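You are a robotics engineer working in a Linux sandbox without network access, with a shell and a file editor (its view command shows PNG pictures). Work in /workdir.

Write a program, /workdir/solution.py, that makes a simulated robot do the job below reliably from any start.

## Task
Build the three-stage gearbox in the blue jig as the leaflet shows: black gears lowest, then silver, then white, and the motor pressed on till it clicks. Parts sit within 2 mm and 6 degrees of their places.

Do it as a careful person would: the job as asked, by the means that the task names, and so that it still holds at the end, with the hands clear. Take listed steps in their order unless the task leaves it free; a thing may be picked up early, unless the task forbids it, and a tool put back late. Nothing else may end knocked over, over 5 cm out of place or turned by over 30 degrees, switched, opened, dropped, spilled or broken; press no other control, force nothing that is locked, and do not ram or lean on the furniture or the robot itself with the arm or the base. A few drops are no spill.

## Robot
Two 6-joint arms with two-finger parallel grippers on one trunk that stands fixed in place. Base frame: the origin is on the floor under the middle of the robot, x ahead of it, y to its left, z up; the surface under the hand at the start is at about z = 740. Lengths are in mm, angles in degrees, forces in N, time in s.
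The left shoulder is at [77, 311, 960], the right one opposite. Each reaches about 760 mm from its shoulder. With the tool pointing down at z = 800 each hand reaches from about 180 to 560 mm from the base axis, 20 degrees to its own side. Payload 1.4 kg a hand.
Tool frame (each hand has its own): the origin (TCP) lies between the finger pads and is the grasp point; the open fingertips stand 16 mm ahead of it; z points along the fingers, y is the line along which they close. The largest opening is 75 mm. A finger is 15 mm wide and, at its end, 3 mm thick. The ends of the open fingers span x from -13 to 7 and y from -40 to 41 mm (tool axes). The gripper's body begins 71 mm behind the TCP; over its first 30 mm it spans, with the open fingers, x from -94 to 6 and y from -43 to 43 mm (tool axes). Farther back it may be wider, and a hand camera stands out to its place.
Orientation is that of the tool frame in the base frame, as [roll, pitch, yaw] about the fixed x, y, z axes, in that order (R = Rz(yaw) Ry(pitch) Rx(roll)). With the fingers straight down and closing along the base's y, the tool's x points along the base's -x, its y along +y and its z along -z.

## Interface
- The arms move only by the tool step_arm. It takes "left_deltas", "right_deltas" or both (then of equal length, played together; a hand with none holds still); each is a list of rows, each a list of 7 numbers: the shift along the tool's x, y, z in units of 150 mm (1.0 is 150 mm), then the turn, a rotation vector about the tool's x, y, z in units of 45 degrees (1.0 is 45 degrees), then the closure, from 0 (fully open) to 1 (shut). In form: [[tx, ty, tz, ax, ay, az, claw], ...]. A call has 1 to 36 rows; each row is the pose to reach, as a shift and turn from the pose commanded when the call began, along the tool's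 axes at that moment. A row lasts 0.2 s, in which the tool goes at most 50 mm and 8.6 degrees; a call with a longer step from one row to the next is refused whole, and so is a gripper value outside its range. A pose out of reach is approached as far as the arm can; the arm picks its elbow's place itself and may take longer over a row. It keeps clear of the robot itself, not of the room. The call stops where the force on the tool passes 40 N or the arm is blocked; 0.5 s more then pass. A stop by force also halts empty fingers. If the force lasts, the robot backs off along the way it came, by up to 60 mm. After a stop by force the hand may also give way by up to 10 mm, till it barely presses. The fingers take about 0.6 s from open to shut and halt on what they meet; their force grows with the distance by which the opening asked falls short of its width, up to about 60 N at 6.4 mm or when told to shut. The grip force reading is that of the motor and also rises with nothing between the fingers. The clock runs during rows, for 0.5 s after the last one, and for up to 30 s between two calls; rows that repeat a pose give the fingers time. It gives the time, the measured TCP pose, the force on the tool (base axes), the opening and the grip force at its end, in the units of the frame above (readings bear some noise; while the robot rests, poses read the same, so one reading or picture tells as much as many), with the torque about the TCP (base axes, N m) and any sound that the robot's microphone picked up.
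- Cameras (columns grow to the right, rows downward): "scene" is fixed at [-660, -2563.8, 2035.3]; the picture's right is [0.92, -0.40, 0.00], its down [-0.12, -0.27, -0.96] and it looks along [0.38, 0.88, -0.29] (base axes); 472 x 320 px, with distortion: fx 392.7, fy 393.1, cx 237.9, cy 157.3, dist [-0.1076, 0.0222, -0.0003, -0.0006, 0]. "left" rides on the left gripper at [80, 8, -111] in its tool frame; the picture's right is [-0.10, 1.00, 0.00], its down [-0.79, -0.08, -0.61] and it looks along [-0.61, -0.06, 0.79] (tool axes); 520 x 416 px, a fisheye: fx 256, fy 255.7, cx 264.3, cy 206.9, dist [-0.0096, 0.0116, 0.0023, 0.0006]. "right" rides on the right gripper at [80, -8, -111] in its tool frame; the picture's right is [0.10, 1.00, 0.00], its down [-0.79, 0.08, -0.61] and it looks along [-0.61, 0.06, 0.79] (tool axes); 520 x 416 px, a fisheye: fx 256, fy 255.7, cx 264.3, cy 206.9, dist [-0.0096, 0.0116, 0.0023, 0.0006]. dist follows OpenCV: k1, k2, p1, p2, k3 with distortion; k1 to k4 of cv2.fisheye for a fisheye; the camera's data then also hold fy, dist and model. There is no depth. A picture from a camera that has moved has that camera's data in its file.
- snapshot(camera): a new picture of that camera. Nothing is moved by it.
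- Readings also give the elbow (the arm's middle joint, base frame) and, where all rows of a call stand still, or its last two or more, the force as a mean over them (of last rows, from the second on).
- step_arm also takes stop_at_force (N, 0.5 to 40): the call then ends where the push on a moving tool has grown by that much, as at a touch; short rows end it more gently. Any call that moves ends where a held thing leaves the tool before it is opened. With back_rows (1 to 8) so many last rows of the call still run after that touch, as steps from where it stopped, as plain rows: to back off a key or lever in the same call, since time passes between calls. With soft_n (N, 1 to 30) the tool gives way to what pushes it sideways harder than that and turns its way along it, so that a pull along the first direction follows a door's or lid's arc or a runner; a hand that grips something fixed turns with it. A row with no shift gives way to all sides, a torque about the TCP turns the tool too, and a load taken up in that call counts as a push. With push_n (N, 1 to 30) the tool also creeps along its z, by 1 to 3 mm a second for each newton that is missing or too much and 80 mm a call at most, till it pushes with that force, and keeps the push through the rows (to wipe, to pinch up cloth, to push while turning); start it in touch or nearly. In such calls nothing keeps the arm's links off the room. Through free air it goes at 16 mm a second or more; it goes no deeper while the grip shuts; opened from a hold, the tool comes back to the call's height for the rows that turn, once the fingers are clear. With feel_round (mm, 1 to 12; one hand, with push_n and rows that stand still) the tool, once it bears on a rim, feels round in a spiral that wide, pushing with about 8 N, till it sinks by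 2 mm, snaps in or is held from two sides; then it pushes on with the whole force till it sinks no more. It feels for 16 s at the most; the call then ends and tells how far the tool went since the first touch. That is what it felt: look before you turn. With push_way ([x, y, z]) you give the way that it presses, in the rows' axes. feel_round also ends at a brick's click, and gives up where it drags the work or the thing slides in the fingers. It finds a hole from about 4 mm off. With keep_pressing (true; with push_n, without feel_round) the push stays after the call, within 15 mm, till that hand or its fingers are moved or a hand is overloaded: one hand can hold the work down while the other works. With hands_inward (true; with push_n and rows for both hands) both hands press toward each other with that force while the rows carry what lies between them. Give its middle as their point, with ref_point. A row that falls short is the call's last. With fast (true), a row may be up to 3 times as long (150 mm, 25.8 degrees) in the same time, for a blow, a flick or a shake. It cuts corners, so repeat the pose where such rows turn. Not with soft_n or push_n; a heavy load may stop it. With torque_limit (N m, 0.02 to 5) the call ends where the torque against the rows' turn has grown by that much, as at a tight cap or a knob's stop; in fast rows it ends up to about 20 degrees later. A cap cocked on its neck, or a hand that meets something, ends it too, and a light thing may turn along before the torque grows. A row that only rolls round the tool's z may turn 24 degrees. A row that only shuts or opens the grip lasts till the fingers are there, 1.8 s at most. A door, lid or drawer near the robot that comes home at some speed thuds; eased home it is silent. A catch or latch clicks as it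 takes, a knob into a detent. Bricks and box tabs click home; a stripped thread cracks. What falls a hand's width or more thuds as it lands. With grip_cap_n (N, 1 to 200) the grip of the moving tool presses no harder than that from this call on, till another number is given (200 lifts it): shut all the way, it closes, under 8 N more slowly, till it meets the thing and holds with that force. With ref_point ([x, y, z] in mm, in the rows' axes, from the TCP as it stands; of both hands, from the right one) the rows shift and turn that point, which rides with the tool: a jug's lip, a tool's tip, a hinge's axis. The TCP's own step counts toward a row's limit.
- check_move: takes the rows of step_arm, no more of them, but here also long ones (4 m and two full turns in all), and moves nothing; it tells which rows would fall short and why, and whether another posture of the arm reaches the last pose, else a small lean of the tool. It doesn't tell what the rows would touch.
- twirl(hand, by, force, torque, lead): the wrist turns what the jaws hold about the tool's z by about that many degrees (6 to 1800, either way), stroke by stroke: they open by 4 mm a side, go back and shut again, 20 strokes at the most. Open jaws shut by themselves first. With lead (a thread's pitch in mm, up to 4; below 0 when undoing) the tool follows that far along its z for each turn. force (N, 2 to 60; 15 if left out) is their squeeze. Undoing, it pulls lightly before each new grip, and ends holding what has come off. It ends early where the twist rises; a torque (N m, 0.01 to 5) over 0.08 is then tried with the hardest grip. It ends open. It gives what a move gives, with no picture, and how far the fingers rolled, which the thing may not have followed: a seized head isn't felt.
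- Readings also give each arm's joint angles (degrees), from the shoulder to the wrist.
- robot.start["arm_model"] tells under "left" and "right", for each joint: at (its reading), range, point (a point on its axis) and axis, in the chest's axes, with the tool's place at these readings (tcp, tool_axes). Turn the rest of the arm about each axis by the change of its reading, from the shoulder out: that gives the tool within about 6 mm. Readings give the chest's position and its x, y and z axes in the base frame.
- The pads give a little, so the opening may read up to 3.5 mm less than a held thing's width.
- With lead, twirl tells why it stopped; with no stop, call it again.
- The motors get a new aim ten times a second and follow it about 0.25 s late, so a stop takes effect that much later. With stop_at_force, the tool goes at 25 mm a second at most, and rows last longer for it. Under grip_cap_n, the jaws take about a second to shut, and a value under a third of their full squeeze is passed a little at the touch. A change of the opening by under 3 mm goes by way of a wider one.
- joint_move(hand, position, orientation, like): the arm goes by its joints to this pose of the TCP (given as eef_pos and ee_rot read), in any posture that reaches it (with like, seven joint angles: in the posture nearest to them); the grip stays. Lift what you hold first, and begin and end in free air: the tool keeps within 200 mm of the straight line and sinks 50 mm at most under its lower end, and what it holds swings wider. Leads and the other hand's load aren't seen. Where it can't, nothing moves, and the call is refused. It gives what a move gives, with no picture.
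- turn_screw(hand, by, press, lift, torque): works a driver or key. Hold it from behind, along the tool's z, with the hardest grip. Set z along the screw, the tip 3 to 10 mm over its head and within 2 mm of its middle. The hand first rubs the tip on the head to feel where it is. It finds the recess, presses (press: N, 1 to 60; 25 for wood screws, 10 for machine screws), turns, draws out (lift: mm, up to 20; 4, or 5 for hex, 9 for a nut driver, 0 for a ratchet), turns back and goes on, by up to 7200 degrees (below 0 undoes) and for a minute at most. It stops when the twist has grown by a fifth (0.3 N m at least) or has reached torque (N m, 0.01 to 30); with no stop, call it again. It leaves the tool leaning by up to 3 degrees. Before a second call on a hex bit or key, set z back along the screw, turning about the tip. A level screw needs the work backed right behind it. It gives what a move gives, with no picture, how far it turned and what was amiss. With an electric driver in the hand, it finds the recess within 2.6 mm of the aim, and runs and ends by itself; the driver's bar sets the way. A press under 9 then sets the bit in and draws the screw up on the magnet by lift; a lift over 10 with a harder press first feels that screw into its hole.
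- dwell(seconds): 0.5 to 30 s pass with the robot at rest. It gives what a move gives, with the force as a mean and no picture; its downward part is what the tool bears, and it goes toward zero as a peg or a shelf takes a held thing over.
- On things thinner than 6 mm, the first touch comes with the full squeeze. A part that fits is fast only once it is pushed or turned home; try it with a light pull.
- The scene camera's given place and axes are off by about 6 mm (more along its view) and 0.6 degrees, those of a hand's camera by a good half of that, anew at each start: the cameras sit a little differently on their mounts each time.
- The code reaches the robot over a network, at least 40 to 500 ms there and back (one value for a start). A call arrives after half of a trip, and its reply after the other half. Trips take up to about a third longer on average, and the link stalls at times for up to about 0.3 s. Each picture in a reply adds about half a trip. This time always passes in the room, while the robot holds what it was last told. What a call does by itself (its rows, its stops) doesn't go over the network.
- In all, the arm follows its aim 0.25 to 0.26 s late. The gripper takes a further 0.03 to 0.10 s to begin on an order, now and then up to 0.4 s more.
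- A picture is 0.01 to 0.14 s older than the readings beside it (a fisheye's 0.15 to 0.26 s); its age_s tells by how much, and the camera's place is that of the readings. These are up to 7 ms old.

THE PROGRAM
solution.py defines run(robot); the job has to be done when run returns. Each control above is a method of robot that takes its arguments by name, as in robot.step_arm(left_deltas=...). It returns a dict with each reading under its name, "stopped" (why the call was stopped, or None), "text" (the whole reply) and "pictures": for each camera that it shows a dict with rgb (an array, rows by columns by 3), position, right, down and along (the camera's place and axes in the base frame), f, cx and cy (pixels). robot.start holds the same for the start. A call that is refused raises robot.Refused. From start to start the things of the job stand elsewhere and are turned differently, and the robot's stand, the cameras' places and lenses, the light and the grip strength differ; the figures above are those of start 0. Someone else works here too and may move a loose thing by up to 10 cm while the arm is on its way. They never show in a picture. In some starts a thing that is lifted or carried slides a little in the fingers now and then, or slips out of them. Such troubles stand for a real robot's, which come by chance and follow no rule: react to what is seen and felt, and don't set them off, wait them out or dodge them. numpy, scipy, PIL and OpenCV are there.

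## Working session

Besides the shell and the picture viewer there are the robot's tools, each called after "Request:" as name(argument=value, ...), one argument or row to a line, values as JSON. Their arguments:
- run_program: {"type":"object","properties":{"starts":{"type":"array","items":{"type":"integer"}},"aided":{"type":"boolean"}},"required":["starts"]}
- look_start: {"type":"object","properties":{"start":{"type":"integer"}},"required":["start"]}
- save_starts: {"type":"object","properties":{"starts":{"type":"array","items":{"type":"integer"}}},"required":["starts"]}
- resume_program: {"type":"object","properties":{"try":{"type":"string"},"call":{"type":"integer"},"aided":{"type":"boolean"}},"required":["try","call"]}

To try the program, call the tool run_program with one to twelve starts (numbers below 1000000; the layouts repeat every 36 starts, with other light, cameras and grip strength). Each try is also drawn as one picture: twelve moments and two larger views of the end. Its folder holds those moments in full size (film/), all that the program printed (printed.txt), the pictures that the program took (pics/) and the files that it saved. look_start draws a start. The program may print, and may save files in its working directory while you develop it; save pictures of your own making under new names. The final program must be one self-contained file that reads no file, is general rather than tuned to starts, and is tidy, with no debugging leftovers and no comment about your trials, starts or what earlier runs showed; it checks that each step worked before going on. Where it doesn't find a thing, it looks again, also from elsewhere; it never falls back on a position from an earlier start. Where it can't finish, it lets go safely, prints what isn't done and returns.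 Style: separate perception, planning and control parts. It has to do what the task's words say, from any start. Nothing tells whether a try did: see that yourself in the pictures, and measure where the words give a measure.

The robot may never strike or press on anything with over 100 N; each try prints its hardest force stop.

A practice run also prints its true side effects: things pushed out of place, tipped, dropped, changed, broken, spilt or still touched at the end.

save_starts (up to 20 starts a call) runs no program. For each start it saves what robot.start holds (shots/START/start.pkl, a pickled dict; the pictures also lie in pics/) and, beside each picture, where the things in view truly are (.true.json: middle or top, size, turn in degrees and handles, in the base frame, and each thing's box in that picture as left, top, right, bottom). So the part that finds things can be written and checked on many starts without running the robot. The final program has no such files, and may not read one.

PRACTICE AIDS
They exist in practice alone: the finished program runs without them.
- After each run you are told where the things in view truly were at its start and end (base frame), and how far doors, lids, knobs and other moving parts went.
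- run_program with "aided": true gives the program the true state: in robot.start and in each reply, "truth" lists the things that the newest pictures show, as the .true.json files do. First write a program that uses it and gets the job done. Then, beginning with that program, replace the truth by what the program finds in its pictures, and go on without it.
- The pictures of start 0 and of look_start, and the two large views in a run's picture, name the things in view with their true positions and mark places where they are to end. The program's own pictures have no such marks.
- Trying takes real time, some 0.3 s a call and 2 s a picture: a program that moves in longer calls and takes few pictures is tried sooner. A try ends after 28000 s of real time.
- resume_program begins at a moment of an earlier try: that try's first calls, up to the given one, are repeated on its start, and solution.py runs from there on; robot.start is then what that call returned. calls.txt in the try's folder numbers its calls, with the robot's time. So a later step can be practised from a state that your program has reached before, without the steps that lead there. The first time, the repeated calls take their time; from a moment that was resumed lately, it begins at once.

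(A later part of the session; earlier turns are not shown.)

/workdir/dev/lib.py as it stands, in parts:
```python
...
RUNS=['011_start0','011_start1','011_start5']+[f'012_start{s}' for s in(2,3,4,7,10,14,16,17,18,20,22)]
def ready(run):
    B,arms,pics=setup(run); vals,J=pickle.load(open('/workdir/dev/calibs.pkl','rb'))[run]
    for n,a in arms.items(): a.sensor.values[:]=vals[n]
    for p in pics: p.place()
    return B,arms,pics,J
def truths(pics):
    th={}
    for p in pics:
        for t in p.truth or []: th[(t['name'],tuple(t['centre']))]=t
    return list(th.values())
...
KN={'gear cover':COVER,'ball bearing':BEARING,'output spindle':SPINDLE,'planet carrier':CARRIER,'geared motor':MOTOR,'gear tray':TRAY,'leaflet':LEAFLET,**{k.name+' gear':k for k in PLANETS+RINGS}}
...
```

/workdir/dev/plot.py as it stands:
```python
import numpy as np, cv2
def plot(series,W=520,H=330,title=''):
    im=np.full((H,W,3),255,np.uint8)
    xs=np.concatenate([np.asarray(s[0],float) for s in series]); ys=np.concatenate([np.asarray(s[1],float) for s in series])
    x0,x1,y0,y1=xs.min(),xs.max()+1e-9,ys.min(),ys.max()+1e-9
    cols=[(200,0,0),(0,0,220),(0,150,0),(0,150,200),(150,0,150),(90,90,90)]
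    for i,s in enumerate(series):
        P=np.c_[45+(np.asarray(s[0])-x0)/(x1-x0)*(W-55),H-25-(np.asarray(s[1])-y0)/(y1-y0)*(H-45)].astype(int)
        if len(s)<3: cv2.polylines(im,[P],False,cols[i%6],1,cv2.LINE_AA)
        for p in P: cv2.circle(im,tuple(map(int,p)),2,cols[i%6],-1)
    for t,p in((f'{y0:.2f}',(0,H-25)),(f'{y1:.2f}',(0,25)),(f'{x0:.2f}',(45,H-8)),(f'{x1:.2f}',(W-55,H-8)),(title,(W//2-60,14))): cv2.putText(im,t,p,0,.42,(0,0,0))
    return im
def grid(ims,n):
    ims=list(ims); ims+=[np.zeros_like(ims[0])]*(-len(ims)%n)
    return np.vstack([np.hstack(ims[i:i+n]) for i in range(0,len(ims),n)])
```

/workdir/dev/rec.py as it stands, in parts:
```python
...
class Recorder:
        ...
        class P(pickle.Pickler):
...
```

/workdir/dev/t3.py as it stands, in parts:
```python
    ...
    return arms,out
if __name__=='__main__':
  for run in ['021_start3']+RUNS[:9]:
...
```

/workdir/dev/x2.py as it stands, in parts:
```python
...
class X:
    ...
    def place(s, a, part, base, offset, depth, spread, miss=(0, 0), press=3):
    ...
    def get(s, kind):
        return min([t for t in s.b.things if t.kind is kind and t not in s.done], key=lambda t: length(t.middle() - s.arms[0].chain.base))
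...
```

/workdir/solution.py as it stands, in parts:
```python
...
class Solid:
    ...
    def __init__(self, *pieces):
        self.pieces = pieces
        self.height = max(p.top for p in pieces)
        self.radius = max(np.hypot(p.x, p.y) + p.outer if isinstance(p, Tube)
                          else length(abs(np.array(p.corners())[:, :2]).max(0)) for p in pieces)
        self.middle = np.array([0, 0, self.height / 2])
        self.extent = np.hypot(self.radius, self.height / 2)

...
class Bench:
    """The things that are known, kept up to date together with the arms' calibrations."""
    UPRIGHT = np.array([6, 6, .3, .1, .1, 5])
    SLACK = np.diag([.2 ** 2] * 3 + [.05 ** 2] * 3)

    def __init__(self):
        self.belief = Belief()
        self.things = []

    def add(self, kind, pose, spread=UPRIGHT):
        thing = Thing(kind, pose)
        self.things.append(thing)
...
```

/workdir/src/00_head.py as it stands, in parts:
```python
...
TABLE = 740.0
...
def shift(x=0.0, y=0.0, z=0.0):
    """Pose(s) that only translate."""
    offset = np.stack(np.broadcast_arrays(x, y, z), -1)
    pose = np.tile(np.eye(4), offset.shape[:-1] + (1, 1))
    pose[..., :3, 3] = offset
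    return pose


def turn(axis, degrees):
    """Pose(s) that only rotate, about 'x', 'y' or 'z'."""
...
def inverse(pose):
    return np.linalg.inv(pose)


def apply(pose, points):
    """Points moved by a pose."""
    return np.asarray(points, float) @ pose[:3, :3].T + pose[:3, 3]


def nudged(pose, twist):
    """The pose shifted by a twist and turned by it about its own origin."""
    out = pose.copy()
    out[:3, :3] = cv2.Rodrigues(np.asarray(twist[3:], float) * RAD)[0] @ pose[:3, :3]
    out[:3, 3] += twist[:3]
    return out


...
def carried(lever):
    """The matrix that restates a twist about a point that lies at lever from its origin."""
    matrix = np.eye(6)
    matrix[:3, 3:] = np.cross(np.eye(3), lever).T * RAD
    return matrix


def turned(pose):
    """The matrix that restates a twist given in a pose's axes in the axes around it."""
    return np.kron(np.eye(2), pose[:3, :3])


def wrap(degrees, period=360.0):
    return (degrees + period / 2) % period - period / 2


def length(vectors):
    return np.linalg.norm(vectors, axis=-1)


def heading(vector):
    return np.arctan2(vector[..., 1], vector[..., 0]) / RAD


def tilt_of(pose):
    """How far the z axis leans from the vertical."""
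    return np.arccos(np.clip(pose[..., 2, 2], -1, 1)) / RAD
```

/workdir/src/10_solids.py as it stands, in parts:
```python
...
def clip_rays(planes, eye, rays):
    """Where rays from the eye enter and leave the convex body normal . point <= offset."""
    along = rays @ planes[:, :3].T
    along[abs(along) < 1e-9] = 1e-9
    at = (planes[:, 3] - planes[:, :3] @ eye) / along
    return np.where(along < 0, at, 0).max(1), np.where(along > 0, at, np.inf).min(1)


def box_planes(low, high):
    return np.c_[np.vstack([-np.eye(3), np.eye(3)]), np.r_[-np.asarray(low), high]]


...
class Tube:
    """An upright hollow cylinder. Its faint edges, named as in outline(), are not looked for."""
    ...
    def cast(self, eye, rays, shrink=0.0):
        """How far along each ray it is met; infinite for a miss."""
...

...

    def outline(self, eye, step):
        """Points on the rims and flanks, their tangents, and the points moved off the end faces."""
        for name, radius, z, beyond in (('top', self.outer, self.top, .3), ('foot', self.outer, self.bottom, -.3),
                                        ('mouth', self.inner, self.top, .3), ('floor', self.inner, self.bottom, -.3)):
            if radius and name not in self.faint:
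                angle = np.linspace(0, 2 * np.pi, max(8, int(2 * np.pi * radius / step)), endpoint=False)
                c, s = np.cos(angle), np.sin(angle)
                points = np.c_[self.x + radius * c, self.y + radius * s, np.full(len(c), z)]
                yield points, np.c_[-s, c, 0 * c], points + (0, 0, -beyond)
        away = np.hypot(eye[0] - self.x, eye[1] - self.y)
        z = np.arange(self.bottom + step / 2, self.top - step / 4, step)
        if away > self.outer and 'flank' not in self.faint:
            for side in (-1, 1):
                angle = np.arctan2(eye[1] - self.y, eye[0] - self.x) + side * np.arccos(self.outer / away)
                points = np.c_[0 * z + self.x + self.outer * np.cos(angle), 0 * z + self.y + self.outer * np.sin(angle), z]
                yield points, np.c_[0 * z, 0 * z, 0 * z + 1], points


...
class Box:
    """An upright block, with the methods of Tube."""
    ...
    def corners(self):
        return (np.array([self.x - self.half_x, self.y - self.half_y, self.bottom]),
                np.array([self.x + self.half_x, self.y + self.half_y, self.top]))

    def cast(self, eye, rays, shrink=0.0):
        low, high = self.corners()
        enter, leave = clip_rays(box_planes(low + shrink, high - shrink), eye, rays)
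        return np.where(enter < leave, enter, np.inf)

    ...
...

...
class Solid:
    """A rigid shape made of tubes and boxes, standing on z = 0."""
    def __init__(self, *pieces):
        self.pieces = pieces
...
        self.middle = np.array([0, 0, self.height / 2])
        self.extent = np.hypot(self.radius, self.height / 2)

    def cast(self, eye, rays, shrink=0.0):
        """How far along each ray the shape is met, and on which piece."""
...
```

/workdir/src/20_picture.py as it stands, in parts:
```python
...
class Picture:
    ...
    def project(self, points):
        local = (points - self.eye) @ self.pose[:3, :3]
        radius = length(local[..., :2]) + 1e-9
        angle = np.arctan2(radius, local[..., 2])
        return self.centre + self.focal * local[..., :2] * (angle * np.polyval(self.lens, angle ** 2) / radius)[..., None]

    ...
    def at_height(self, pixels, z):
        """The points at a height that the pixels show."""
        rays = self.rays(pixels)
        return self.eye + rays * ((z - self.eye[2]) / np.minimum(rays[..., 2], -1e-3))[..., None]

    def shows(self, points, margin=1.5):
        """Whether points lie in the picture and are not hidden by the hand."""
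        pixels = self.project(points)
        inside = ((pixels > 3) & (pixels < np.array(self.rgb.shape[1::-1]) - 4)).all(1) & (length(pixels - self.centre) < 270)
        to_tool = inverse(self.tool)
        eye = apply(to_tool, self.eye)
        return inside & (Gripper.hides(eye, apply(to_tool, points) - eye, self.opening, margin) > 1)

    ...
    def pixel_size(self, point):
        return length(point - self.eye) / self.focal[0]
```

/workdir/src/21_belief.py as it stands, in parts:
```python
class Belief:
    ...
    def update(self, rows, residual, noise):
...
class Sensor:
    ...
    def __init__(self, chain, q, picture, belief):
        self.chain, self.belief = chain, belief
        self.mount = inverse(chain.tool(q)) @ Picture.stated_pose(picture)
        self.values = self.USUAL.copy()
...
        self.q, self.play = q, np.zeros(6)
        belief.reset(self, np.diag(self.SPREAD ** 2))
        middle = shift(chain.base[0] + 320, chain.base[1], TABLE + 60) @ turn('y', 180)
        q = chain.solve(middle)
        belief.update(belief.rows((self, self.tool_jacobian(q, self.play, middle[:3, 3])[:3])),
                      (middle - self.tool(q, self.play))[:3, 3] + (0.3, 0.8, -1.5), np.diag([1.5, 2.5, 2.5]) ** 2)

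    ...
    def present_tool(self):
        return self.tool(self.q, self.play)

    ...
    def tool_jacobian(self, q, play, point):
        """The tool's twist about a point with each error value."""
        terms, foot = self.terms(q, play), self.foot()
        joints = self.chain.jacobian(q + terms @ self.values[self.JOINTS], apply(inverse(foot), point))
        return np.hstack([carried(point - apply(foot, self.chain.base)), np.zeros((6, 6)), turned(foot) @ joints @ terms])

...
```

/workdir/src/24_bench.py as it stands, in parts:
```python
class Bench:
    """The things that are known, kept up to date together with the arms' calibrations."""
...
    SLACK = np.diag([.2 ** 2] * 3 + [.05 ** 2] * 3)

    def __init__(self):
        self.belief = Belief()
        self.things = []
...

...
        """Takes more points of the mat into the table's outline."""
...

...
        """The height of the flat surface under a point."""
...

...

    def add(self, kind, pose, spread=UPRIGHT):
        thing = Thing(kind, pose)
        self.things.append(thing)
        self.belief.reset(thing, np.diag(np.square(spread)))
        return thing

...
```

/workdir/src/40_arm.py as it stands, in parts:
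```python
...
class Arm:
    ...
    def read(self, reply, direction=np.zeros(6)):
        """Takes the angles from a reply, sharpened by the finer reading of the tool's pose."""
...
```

View /workdir/view/a.png

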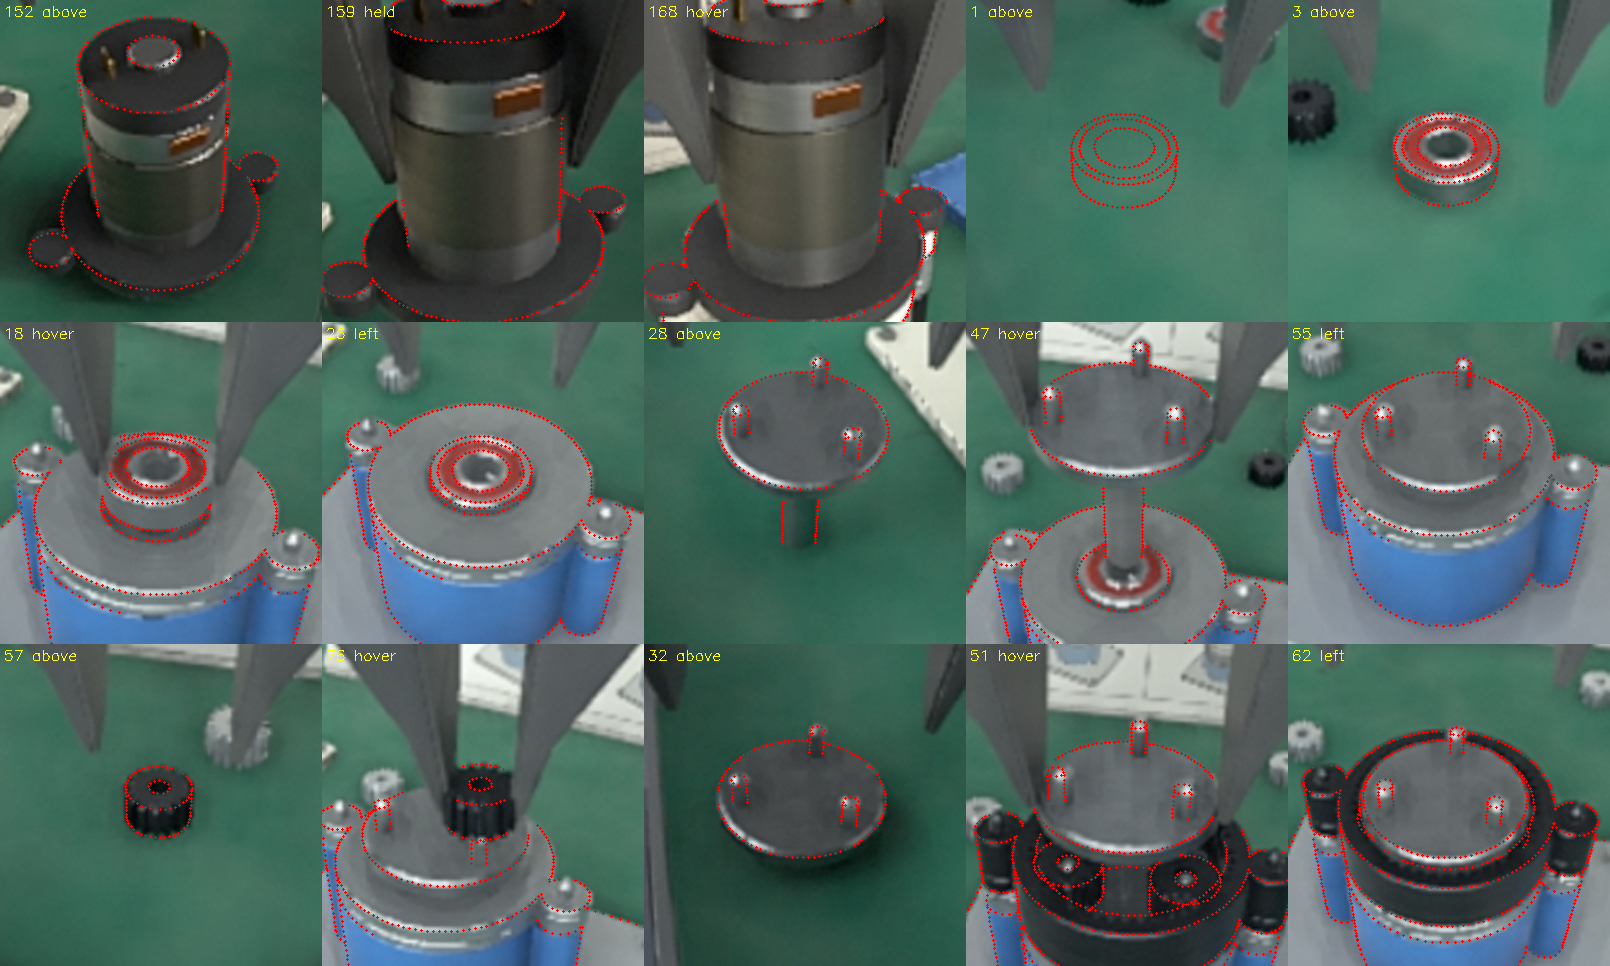

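```bash
cd /workdir; cat > src/11_things.py <<'E'


EAR, PIN_CIRCLE, PIN_LENGTH, DOWEL_LENGTH = 34.5, 16.0, 9.5, 5.5
PIN_ANGLES = (0.0, 120.0, 240.0)
ALL_FAINT = ('top', 'foot', 'mouth', 'floor', 'flank')


def ears(material, bottom, top, dowel='steel', faint=()):
    """The two ears of a housing part, along x, with their dowels."""
    pieces = [Tube(material, 0, 6.1, bottom, top, x, faint=faint) for x in (-EAR, EAR)]
    return pieces + [Tube(dowel, 0, 2, top, top + DOWEL_LENGTH, x, faint=ALL_FAINT) for x in (-EAR, EAR) if dowel]


def pinned_disc(top):
    """The disc of the spindle or a carrier, with its three pins."""
    pins = [Tube('steel', 0, 1.8, top, top + PIN_LENGTH - 1, *turn('z', a)[:2, 0] * PIN_CIRCLE, faint=('foot',))
            for a in PIN_ANGLES]
    return [Tube('steel', 0, 21.5, top - 4.5, top, faint=('foot', 'flank')), *pins]


@dataclass(eq=False)
class Kind:
    """A sort of thing.

    Its shape repeats every period degrees about its axis (0: it is round). It is gripped where
    it is width wide, with the fingertips down to grip_height. Besides upright, it can rest at
    the given tilts.
    """
    name: str
    shape: Solid
    period: float
    count: int = 1
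    width: float = 0.0
    grip_height: float = 0.0
    mass: float = 0.0
    tilts: tuple = ()

    def yaws(self, step):
        return np.arange(0, self.period or 1, step)


def planet(colour):
    shape = Solid(Tube(colour, 2.5, 8.2, 0, 9.6, faint=('floor',)))
    return Kind(f'{colour} planet', shape, 0, 3, 15, 2.5, 0.01, (90,))


def ring(colour, height, dowel, mass):
    shape = Solid(Tube(colour, 23.3, 29, 0, height), *ears(colour, 0, height, dowel))
    return Kind(f'{colour} ring', shape, 180, 1, 58, 5, mass)


JIG = Kind('jig', Solid(Tube('blue', 21.6, 29, 8, 47, faint=('floor',)), *ears('blue', 8, 47),
                        Box('grey', 63, 49, 0, 8, faint=('foot',))), 180)
KIT_PLATE = Kind('kit plate', Solid(
    Box('cream', 137.5, 101.2, 0, 6, faint=('foot',)),
    Tube('white', 5.4, 11, 6, 35.6, -87, 48.6, ('foot', 'floor', 'flank')),
    Tube('white', 8.9, 17.3, 6, 14, 61, -50.8, ('foot', 'floor', 'flank')),
    Tube('white', 16, 20, 6, 11, -61, -51.5, ALL_FAINT),
    *[Tube('white', 8, 12, 6, 9, x, 48, ALL_FAINT) for x in (0, 87)],
    *[Tube('steel', 0, 5, 6, 7.5, x, y, ALL_FAINT) for x in (-131.5, 131.5) for y in (-95.3, 95.3)]), 360)
TRAY = Kind('tray', Solid(Box('blue', 100, 80, 0, 4, faint=ALL_FAINT),
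                          *[Box('blue', 1.5, 80, 4, 12, x, 0, ('foot',)) for x in (-98.5, 98.5)],
                          *[Box('blue', 100, 1.5, 4, 12, 0, y, ('foot',)) for y in (-78.5, 78.5)]), 180)
LEAFLET = Kind('leaflet', Solid(*[Box('paper', 96 - 9 * k, 212, 0, 34 * k + 34, 9 * k, 0, ALL_FAINT) for k in range(8)]), 360)

COVER = Kind('cover', Solid(Tube('silver', 13, 29, 25.5, 33.5, faint=('foot', 'floor', 'flank')),
                            Tube('silver', 13, 18, 16, 25.5, faint=ALL_FAINT),
                            Tube('silver', 6, 14.8, 0, 25.5, faint=('top', 'mouth', 'floor')),
                            *ears('silver', 25.5, 33.5, faint=('foot', 'flank'))), 180, 1, 58, 27, 0.08, (15, 62))
BEARING = Kind('bearing', Solid(Tube('steel', 11, 13, 0, 8, faint=('mouth', 'floor')),
                                Tube('red', 7.3, 11, 0, 8, faint=('foot', 'floor', 'flank')),
                                Tube('steel', 5, 7.3, 0, 8, faint=ALL_FAINT)), 0, 1, 26, 3.5, 0.02)
SPINDLE = Kind('spindle', Solid(*pinned_disc(50.5), Tube('mirror', 0, 5, 0, 46, faint=('top', 'foot'))),
               120, 1, 43, 45, 0.09, (70,))
CARRIER = Kind('carrier', Solid(*pinned_disc(14.2), Tube('mirror', 0, 7.8, 0, 9.7, faint=ALL_FAINT)),
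               120, 2, 43, 9.5, 0.075, (31,))
MOTOR = Kind('motor', Solid(Tube('dark', 0, 29, 9.5, 14.5, faint=('foot', 'flank')),
                            Tube('olive', 0, 18.4, 14.5, 52, faint=('top', 'foot')),
                            Tube('steel', 0, 18.2, 52, 62, faint=('top', 'foot')),
                            Tube('dark', 0, 18.3, 62, 72, faint=('foot',)),
                            Tube('steel', 0, 6.1, 72, 75, faint=('foot', 'flank')),
                            Tube('mirror', 0, 7.8, 0, 9.5, faint=ALL_FAINT),
                            *ears('dark', 9.5, 14.5, None, ('foot', 'flank'))), 180, 1, 38, 28, 0.23, (25, 100))
PLANETS = [planet(colour) for colour in ('black', 'silver', 'white')]
RINGS = [ring('black', 17.3, 'steel', 0.14), ring('silver', 14.4, 'steel', 0.12), ring('white', 15.4, 'white', 0.02)]
LARGE_PARTS, SMALL_PARTS = [COVER, SPINDLE, CARRIER, MOTOR, *RINGS], [BEARING, *PLANETS]
PARTS = LARGE_PARTS + SMALL_PARTS


@dataclass(eq=False)
class Thing:
    """Something on the bench or in a hand. Its place is in the base frame, or in the tool
    frame of the arm whose Sensor is its holder."""
    kind: Kind
    place: np.ndarray
    holder: object = None

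    @property
    def pose(self):
        return self.holder.present_tool() @ self.place if self.holder else self.place

    def middle(self):
        return apply(self.pose, self.kind.shape.middle)

    def correct(self, twist):
        self.place = nudged(self.place, twist)

    def terms(self, point):
        """Its twist about a point with the errors that the Belief holds, as (member, Jacobian) pairs."""
        own, holder = carried(point - self.pose[:3, 3]), self.holder
        if not holder:
            return [(self, own)]
        return [(self, own @ turned(holder.present_tool())), (holder, holder.tool_jacobian(holder.q, holder.play, point))]


class Gripper:
    """The shape of a hand in its tool frame."""
    TIP = 16.0
    WIDEST = 75.0

    @classmethod
    def hides(cls, eye, rays, opening, margin=1.5):
        """How far along each ray from the hand's own camera the hand is met; infinite for a miss."""
        bodies = [box_planes((-97, -85, -200), (7, 85, -68))]
        for side in (-1, 1):
            bodies.append(np.array([[1, 0, 0, 7], [0, 0, 1, cls.TIP], [-.64, 0, .77, 14.2], [0, 0, -1, 70],
                                    [0, -side, 0, -opening / 2], [0, .93 * side, .37, .93 * (opening / 2 + 2) + 5.9]]))
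        hits = [clip_rays(planes + (0, 0, 0, margin), eye, rays) for planes in bodies]
        return np.min([np.where(enter < leave, enter, np.inf) for enter, leave in hits], 0)
E
python3 - <<'E'
p='/workdir/src/10_solids.py'; s=open(p).read()
s=s.replace("""        self.extent = np.hypot(self.radius, self.height / 2)
""","""        self.extent = np.hypot(self.radius, self.height / 2)
        self.rims = np.vstack([p.rims() for p in pieces])
""")
s=s.replace('''    def outline(self, eye, step):
        """Points on the rims and flanks''','''    def rims(self):
        """Points round both of its ends."""
        circle = turn('z', np.linspace(0, 360, 4 + int(self.outer), endpoint=False))[:, :3, 0] * self.outer
        return np.vstack([circle + (self.x, self.y, z) for z in (self.bottom, self.top)])

    def outline(self, eye, step):
        """Points on the rims and flanks''')
s=s.replace('''    def outline(self, eye, step):
        low, high = self.corners()''','''    def rims(self):
        return np.array(list(itertools.product(*np.array(self.corners()).T)))

    def outline(self, eye, step):
        low, high = self.corners()''')
a=s.index("        self.height = max"); b=s.index("        self.middle =")
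s=s[:a]+"""        self.rims = np.vstack([p.rims() for p in pieces])
        self.height, self.radius = self.rims[:, 2].max(), length(self.rims[:, :2]).max()
"""+s[b:]
s=s.replace("""        self.extent = np.hypot(self.radius, self.height / 2)
        self.rims = np.vstack([p.rims() for p in pieces])
""","""        self.extent = np.hypot(self.radius, self.height / 2)
""")
open(p,'w').write(s)
E
cat > src/23_colours.py <<'E'


# Each material's log brightness, greenness and blueness, and their spreads, balanced on the mat.
COLOURS = {
    'mat': ((-.25, .58, -.23), (.3, .1, .05)),
    'blue': ((.15, .36, .57), (.4, .07, .1)),
    'grey': ((.3, .04, .07), (.25, .06, .05)),
    'cream': ((.87, -.03, -.08), (.13, .04, .03)),
    'paper': ((.75, 0, -.04), (.3, .05, .04)),
    'white': ((.72, 0, -.06), (.3, .06, .04)),
    'silver': ((.22, .04, .01), (.3, .07, .04)),
    'steel': ((-.03, .03, .01), (.36, .07, .04)),
    'mirror': ((-.3, .25, -.1), (.5, .22, .1)),
    'dark': ((-.7, .04, .01), (.3, .07, .05)),
    'black': ((-1.25, .13, .01), (.4, .13, .08)),
    'olive': ((-.52, .06, -.1), (.38, .08, .08)),
    'red': ((-.1, -.45, -.02), (.3, .3, .05)),
}
MAT_COLOUR = (.47, 1, .79)


class Sight:
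    """A picture as colours: how well each material fits each pixel, and how well the things
    that are already known explain it."""
    FARTHEST, MOST_GAIN = 520, 3.0

    def __init__(self, picture):
        self.picture = picture
        height, width = picture.rgb.shape[:2]
        pixels = np.mgrid[:width, :height].T.astype(np.float32)
        self.rays = picture.rays(pixels).astype(np.float32)
        self.ground = picture.at_height(pixels, TABLE)
        coarse = self.ground[::2, ::2]
        seen = picture.shows(coarse.reshape(-1, 3), 3).reshape(coarse.shape[:2]) & (length(coarse - picture.eye) < 1000)
        self.seen = seen.repeat(2, 0).repeat(2, 1)[:height, :width]
        red, green, blue = cv2.split(picture.rgb)
        self.mat = self.seen & (green > 1.4 * red) & (green > 1.1 * blue)
        if self.mat.sum() > 3000:
            picture.sensor.mat_colour = np.median(picture.rgb[self.mat], 0)
        red, green, blue = cv2.split(picture.rgb * np.float32(MAT_COLOUR / picture.sensor.mat_colour))
        level = (red + green + blue) / 3
        self.colours = np.dstack([np.log(level + .08), (green - red) / (level + .12), (blue - green) / (level + .12)])
        self.fits = {}
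        self.explained = self.fit('mat').copy()
        self.open = self.seen & (length(self.ground - picture.eye) < self.FARTHEST)

    def fit(self, material):
        """The log likelihood of each pixel's colour, with heavy tails."""
        if material not in self.fits:
            usual, spread = np.float32(COLOURS[material])
            self.fits[material] = -3.5 * np.log1p((((self.colours - usual) / spread) ** 2).sum(2) / 4) - np.log(spread).sum()
        return self.fits[material]

    def mat_points(self):
        """Points on the table where the largest stretch of mat is seen."""
        solid = cv2.erode(np.uint8(self.mat), np.ones((3, 3)))
        _, labels, stats, _ = cv2.connectedComponentsWithStats(solid)
        return self.ground[(solid > 0) & (stats[labels, cv2.CC_STAT_AREA] > 3000)][:, :2]

    def keep_within(self, outline):
        """Leaves out what lies beyond the table's outline."""
        for start, end in zip(outline, np.roll(outline, -1, 0)):
            inward = (end - start)[::-1] * (-1, 1) / length(end - start)
            self.open &= (self.ground[..., :2] - start) @ inward > 3

    def render(self, thing, margin=0):
        """The window of the picture round a thing, and a mask in it for each of its materials."""
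        shape, size = thing.kind.shape, self.open.shape[::-1]
        if shape.radius > 100:
            low, high = (0, 0), size
        else:
            pixels = self.picture.project(apply(thing.pose, shape.rims))
            low, high = (np.clip(end, 0, size).astype(int) for end in (pixels.min(0) - margin, pixels.max(0) + margin + 2))
        window = slice(low[1], high[1]), slice(low[0], high[0])
        rays = self.rays[window]
        distance, piece = self.picture.cast(thing, rays.reshape(-1, 3))
        materials = np.array([p.material for p in shape.pieces])
        met = np.isfinite(distance)
        return window, {m: np.float32(met & (materials == m)[piece]).reshape(rays.shape[:2]) for m in set(materials) if met.any()}

    def explain(self, thing):
        """Takes a thing as known."""
        window, masks = self.render(thing, 4)
        for material, mask in masks.items():
            near = cv2.dilate(mask, np.ones((5, 5))) > 0
            fit = np.maximum(self.fit(material), self.fit('white') - 1) if material == 'white' else self.fit(material)
            if thing.kind in PARTS or thing.kind is LEAFLET:
                self.open[window] &= ~near
            self.explained[window] = np.where(near, np.maximum(self.explained[window], fit[window]), self.explained[window])

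    def gain(self, material, window=np.s_[:, :]):
        """How much better a material fits each pixel than what is known."""
        return np.clip(self.fit(material)[window] - self.explained[window], -self.MOST_GAIN, self.MOST_GAIN) * self.open[window]

    def match(self, thing, slack):
        """The best gain of a thing's shape within slack pixels of where it is, the number of
        pixels that it covers, and the pixel of its middle there."""
        middle = self.picture.project(thing.middle())
        window, masks = self.render(thing)
        if not masks or not self.open[window].any():
            return 0.0, 0.0, middle
        size = self.open.shape
        wider = tuple(slice(max(w.start - slack, 0), min(w.stop + slack, n)) for w, n in zip(window, size))
        scores = sum(cv2.matchTemplate(self.gain(m, wider), mask, cv2.TM_CCORR) for m, mask in masks.items())
        row, column = np.unravel_index(scores.argmax(), scores.shape)
        moved = (wider[1].start + column - window[1].start, wider[0].start + row - window[0].start)
        return scores.max(), (sum(masks.values()) * self.open[window]).sum(), middle + moved

    def blobs(self, materials):
        """The unexplained patches of some materials: their middles and their sizes, in pixels."""
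        better = np.max([self.gain(material) for material in materials], 0) > 1
        solid = cv2.morphologyEx(np.uint8(better), cv2.MORPH_OPEN, np.ones((3, 3)))
        _, _, stats, middles = cv2.connectedComponentsWithStats(cv2.dilate(solid, np.ones((3, 3))))
        return zip(middles[1:], stats[1:, cv2.CC_STAT_AREA], stats[1:, 2:4].max(1))
E
cat > src/25_search.py <<'E'


def resting_attitudes(kind, tilted):
    """The ways in which a kind of thing can rest, as rotations."""
    if not tilted:
        return list(turn('z', kind.yaws(15 if kind is JIG else 20 if kind.period == 180 else 360)))
    return [turn('z', way) @ turn('y', tilt) @ turn('z', yaw) for tilt in kind.tilts
            for way in range(0, 180 if tilt == 90 else 360, 30) for yaw in kind.yaws(45 if kind.period == 180 else 360)]


class Finder:
    """Finds things in pictures by trying their shapes on the colours that nothing else explains."""
    LEAST_GAIN = 0.9

    def __init__(self, bench, pictures):
        self.bench = bench
        for picture in pictures:
            picture.place()
        self.sights = [Sight(picture) for picture in pictures]
        bench.widen_table(np.vstack([sight.mat_points() for sight in self.sights]))
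        for sight in self.sights:
            sight.keep_within(bench.table)
        for thing in bench.things:
            self.explain(thing)

    def explain(self, thing):
        for sight in self.sights:
            sight.explain(thing)

    def rested(self, kind, attitude, picture, pixel):
        """A thing that rests in an attitude with its middle at a pixel."""
        middle = apply(attitude, kind.shape.middle)
        above = middle[2] - apply(attitude, kind.shape.rims)[:, 2].min()
        point = picture.at_height(pixel, TABLE + 3 + above)
        point = picture.at_height(pixel, self.bench.floor(point) + above)
        return Thing(kind, shift(*(point - middle)) @ attitude)

    def guesses(self, sight, kinds, tilted):
        """For each patch in a picture and each kind, the best way to lay that kind on it."""
        picture = sight.picture
        materials = {piece.material for kind in kinds for piece in kind.shape.pieces} - {'mirror'}
        for pixel, area, span in sight.blobs(materials):
            scale = picture.pixel_size(picture.at_height(pixel, TABLE + 15))
            for kind in kinds:
                attitudes = resting_attitudes(kind, tilted)
                if area * scale ** 2 < 0.7 * kind.shape.radius ** 2 or not attitudes:
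                    continue
                first = self.rested(kind, attitudes[0], picture, pixel)
                gain, covered, middle = sight.match(first, span // 2 + 2)
                if gain < 0.1 * covered:
                    continue
                things = [self.rested(kind, attitude, picture, middle) for attitude in attitudes]
                matches = [sight.match(thing, int(0.3 * kind.shape.radius / scale) + 1) for thing in things]
                best = np.argmax([match[0] for match in matches])
                gain, covered, middle = matches[best]
                if gain > 0.6 * self.LEAST_GAIN * covered > 0:
                    yield self.rested(kind, attitudes[best], picture, middle)

    def evidence(self, thing, slack=2):
        """A thing's gain in all pictures, and its gain for each pixel."""
        gain, covered = np.sum([sight.match(thing, slack)[:2] for sight in self.sights], 0)
        return gain, gain / (covered + 10)

    def overlaps(self, thing):
        points = apply(thing.pose, np.vstack([thing.kind.shape.rims, thing.kind.shape.middle]))
        return any(other.kind in PARTS + [JIG] and other.kind.shape.distance(apply(inverse(other.pose), points)).min() < -4
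                   for other in self.bench.around(thing, 0))

    def find(self, kinds):
        """Adds the things of those kinds that are seen and not yet known, the surest first."""
        kinds = [kind for kind in kinds if self.bench.lacks(kind)]
        guesses = [thing for sight in self.sights for tilted in (False, True) for thing in self.guesses(sight, kinds, tilted)] if kinds else []
        scores = {thing: self.evidence(thing) for thing in guesses}
        found = []
        while scores:
            guess = max(scores, key=lambda thing: scores[thing][0] * (1 if tilt_of(thing.pose) < 5 else 0.92))
            if scores.pop(guess)[1] > self.LEAST_GAIN and self.bench.lacks(guess.kind) and not self.overlaps(guess):
                found.append(self.adopt(guess))
                scores.update({other: self.evidence(other) for other in scores if length(other.middle() - guess.middle()) < 130})
        return found

    def adopt(self, guess):
        thing = self.bench.add(guess.kind, guess.pose, Bench.UPRIGHT if tilt_of(guess.pose) < 5 else Bench.TILTED)
        self.explain(thing)
        return thing

    def find_flat(self, kind, material, half_sizes, yaws, offset=0.0):
        """Finds a large thing by the rectangle of its colour on the table, offset along its x."""
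        cell, low = 4, np.array([100, -900])
        grid = np.dstack([*np.mgrid[low[0]:1100:cell, low[1]:900:cell], np.full((250, 450), TABLE + 3)])
        total, weight = np.zeros(grid.shape[:2]), np.full(grid.shape[:2], 0.3)
        for sight in self.sights:
            pixels = np.float32(sight.picture.project(grid))
            total += cv2.remap(sight.gain(material) / Sight.MOST_GAIN, pixels, None, cv2.INTER_NEAREST)
            weight += cv2.remap(np.float32(sight.open), pixels, None, cv2.INTER_NEAREST)
        reach = int(length(half_sizes) / cell) + 8
        around = np.dstack(np.mgrid[-reach:reach + 1, -reach:reach + 1]) * cell
        options = []
        for yaw in yaws:
            beyond = (abs(around @ turn('z', yaw)[:2, :2]) - half_sizes).max(2)
            pattern = np.float32(np.where(beyond < 0, 1, -1) * (abs(beyond) < 24))
            scores = cv2.filter2D(np.float32(total / weight), -1, pattern, borderType=cv2.BORDER_CONSTANT) / abs(pattern).sum()
            options.append((scores.max(), yaw, low + cell * np.array(np.unravel_index(scores.argmax(), scores.shape))))
        score, yaw, point = max(options, key=lambda option: option[0])
        if score > 0.2:
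            self.explain(self.bench.add(kind, shift(*point, TABLE) @ turn('z', yaw) @ shift(-offset)))
        return score
E
python3 - <<'E'
p='/workdir/src/24_bench.py'; s=open(p).read()
s=s.replace("""    UPRIGHT = np.array([6, 6, .3, .1, .1, 5])
""","""    UPRIGHT, TILTED = np.array([5, 5, .3, .3, .3, 12]), np.array([6, 6, 4, 10, 10, 15])
""")
s=s.replace("""        self.things = []

""","""        self.things = []
        self.table = np.zeros((0, 2))

    def widen_table(self, points):
        \"\"\"Takes more points of the mat into the table's outline.\"\"\"
        points = np.float32(np.vstack([self.table, points]))
        if len(points):
            self.table = cv2.approxPolyDP(cv2.convexHull(points), 2, True)[:, 0]

    def floor(self, point):
        \"\"\"The height of the flat surface under a point.\"\"\"
        heights = [TABLE]
        for thing in self.things:
            for piece in thing.kind.shape.pieces:
                flat = isinstance(piece, Box) and piece.bottom == 0 and thing.kind is not LEAFLET
                if flat and piece.distance(apply(inverse(thing.pose), point) * (1, 1, 0)) <= 0:
                    heights.append(TABLE + piece.top)
        return max(heights)

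    def lacks(self, kind):
        return sum(thing.kind is kind for thing in self.things) < kind.count

""")
open(p,'w').write(s)
p='/workdir/src/21_belief.py'; s=open(p).read()
s=s.replace("        self.values = self.USUAL.copy()\n","        self.values = self.USUAL.copy()\n        self.mat_colour = 90 * np.array(MAT_COLOUR)\n")
open(p,'w').write(s)
E
cat > dev/d1.py <<'E'
from lib import *
def detect(r,verbose=True):
    B,arms,pics,J=ready(r); S=[p for i,p in enumerate(p for p in pics if p.tag=='survey') if i%7]; b=Bench(); t0=time.time()
    b.add(JIG,J); b.add(KIT_PLATE,J@shift(258,0)); f=Finder(b,S); t1=time.time()
    s1=f.find_flat(LEAFLET,'paper',np.array([70,210]),np.arange(-30,31,2),-26); s2=f.find_flat(TRAY,'blue',np.array([100,80]),np.arange(0,180,3)); t2=time.time()
    ev={}; ad=f.adopt
    def adopt(g): e=f.evidence(g); t=ad(g); ev[t]=e; return t
    f.adopt=adopt
    for kinds in (LARGE_PARTS,SMALL_PARTS,PARTS): f.find(kinds)
    T=truths(pics); out=[]
    for t in b.things[2:]:
        c=[u for u in T if KN[u['name']] is t.kind]
        if not c: continue
        u=min(c,key=lambda u:length(t.middle()[:2]-u['centre'][:2])); e=t.middle()[:2]-u['centre'][:2]; dy=wrap(heading(t.pose[:3,0])-u['yaw']-(90 if t.kind is LEAFLET else 0),t.kind.period) if t.kind.period>=180 else 0
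        if length(e)>5 or abs(dy)>15 or abs(tilt_of(t.pose)-u['tilt'])>10 or t.kind in(TRAY,LEAFLET) or ev[t][1]<1.3: out.append('%s %s %.0f tilt %.0f/%.0f %s'%(t.kind.name,e.round(),dy,tilt_of(t.pose),u['tilt'],np.round(ev.get(t,0),1)))
    print(r,'%.1f %.1f %.1f s'%(t1-t0,t2-t1,time.time()-t2),'%.2f %.2f'%(s1,s2),'LACKS',[k.name for k in PARTS if b.lacks(k)],' | '.join(out),flush=True)
    return b,f
if __name__=='__main__':
    from multiprocessing import Pool
    cv2.setNumThreads(1)
    def go(r): detect(r)
    with Pool(2) as P: P.map(go,sys.argv[1:] or RUNS,1)
E
cd dev; time python3 d1.py 011_start0 012_start17
```

```text
012_start17 8.0 15.4 35.6 s 0.45 0.72 LACKS [] leaflet [-1.  1.] -1 tilt 0/0 0 | tray [5. 1.] -3 tilt 0/0 0 | cover [2. 1.] -43 tilt 62/62 [10581.5     2.6] | carrier [2. 5.] 0 tilt 0/0 [4716.8    2.8] | silver planet [ 64. -55.] 0 tilt 0/0 [1904.4    2.8] | white planet [ -77. -245.] 0 tilt 0/0 [1375.1    2.9]
011_start0 8.5 13.3 47.4 s 0.44 0.73 LACKS ['black planet'] leaflet [-3.  2.] 0 tilt 0/0 0 | tray [ 6. -2.] 1 tilt 0/0 0 | silver planet [-166.   97.] 0 tilt 0/0 [3096.3    2.9] | silver planet [-139.  140.] 0 tilt 0/0 [2215.8    2.6] | silver planet [-51. -37.] 0 tilt 0/0 [1789.3    2.8] | white planet [53. 34.] 0 tilt 0/0 [1424.7    2.4] | white planet [-26.  67.] 0 tilt 0/0 [1356.1    2.4] | black planet [-15. 182.] 0 tilt 0/0 [804.6   1.8] | black planet [-1. -0.] 0 tilt 90/0 [552.5   1.2]
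real	1m11.429s
user	1m37.673s
sys	0m2.058s
```

```bash
cd /workdir; ls; ls src dev; wc -l src/*.py
```

```text
dev
pics
runs
shots
solution.py
src
start0
view
dev:
a2.py
a3.py
arm.py
b1.py
b2.pkl
b2.py
base.py
build.py
c1.py
c2.py
c3.py
c4.py
c5.py
c6.py
c7.py
c8.py
cal0.pkl
cal1.pkl
cal36.pkl
cal37.pkl
calibs.pkl
cam.py
colours.pkl
d1.py
e1.py
e2.py
e3.py
e4.py
e5.py
edge.py
g1.py
g2.py
g3.py
g4.py
g5.py
g6.py
gfit.py
k1.py
kin.py
layouts.pkl
lib.py
n20.pkl
obs_011_start0.pkl
obs_011_start1.pkl
obs_011_start5.pkl
obs_012_start10.pkl
obs_012_start14.pkl
obs_012_start16.pkl
obs_012_start17.pkl
obs_012_start18.pkl
obs_012_start2.pkl
obs_012_start20.pkl
obs_012_start22.pkl
obs_012_start3.pkl
obs_012_start4.pkl
obs_012_start7.pkl
plot.py
rec.py
s1.py
s2.py
sh.py
sheet.py
t1.py
t10.py
t2.py
t3.py
t4.py
t5.py
t6.py
t7.py
t8.py
t9.py
truth.py
up.py
v1.py
v2.py
v3.py
v4.py
v5.py
v6.py
x1.py
x2.py
y.py

src:
00_head.py
10_solids.py
11_things.py
12_chain.py
20_picture.py
21_belief.py
22_edges.py
23_colours.py
24_bench.py
25_search.py
30_space.py
40_arm.py
   94 src/00_head.py
  139 src/10_solids.py
  129 src/11_things.py
   73 src/12_chain.py
   63 src/20_picture.py
  128 src/21_belief.py
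   91 src/22_edges.py
  114 src/23_colours.py
   77 src/24_bench.py
  107 src/25_search.py
   57 src/30_space.py
  209 src/40_arm.py
 1281 total
```

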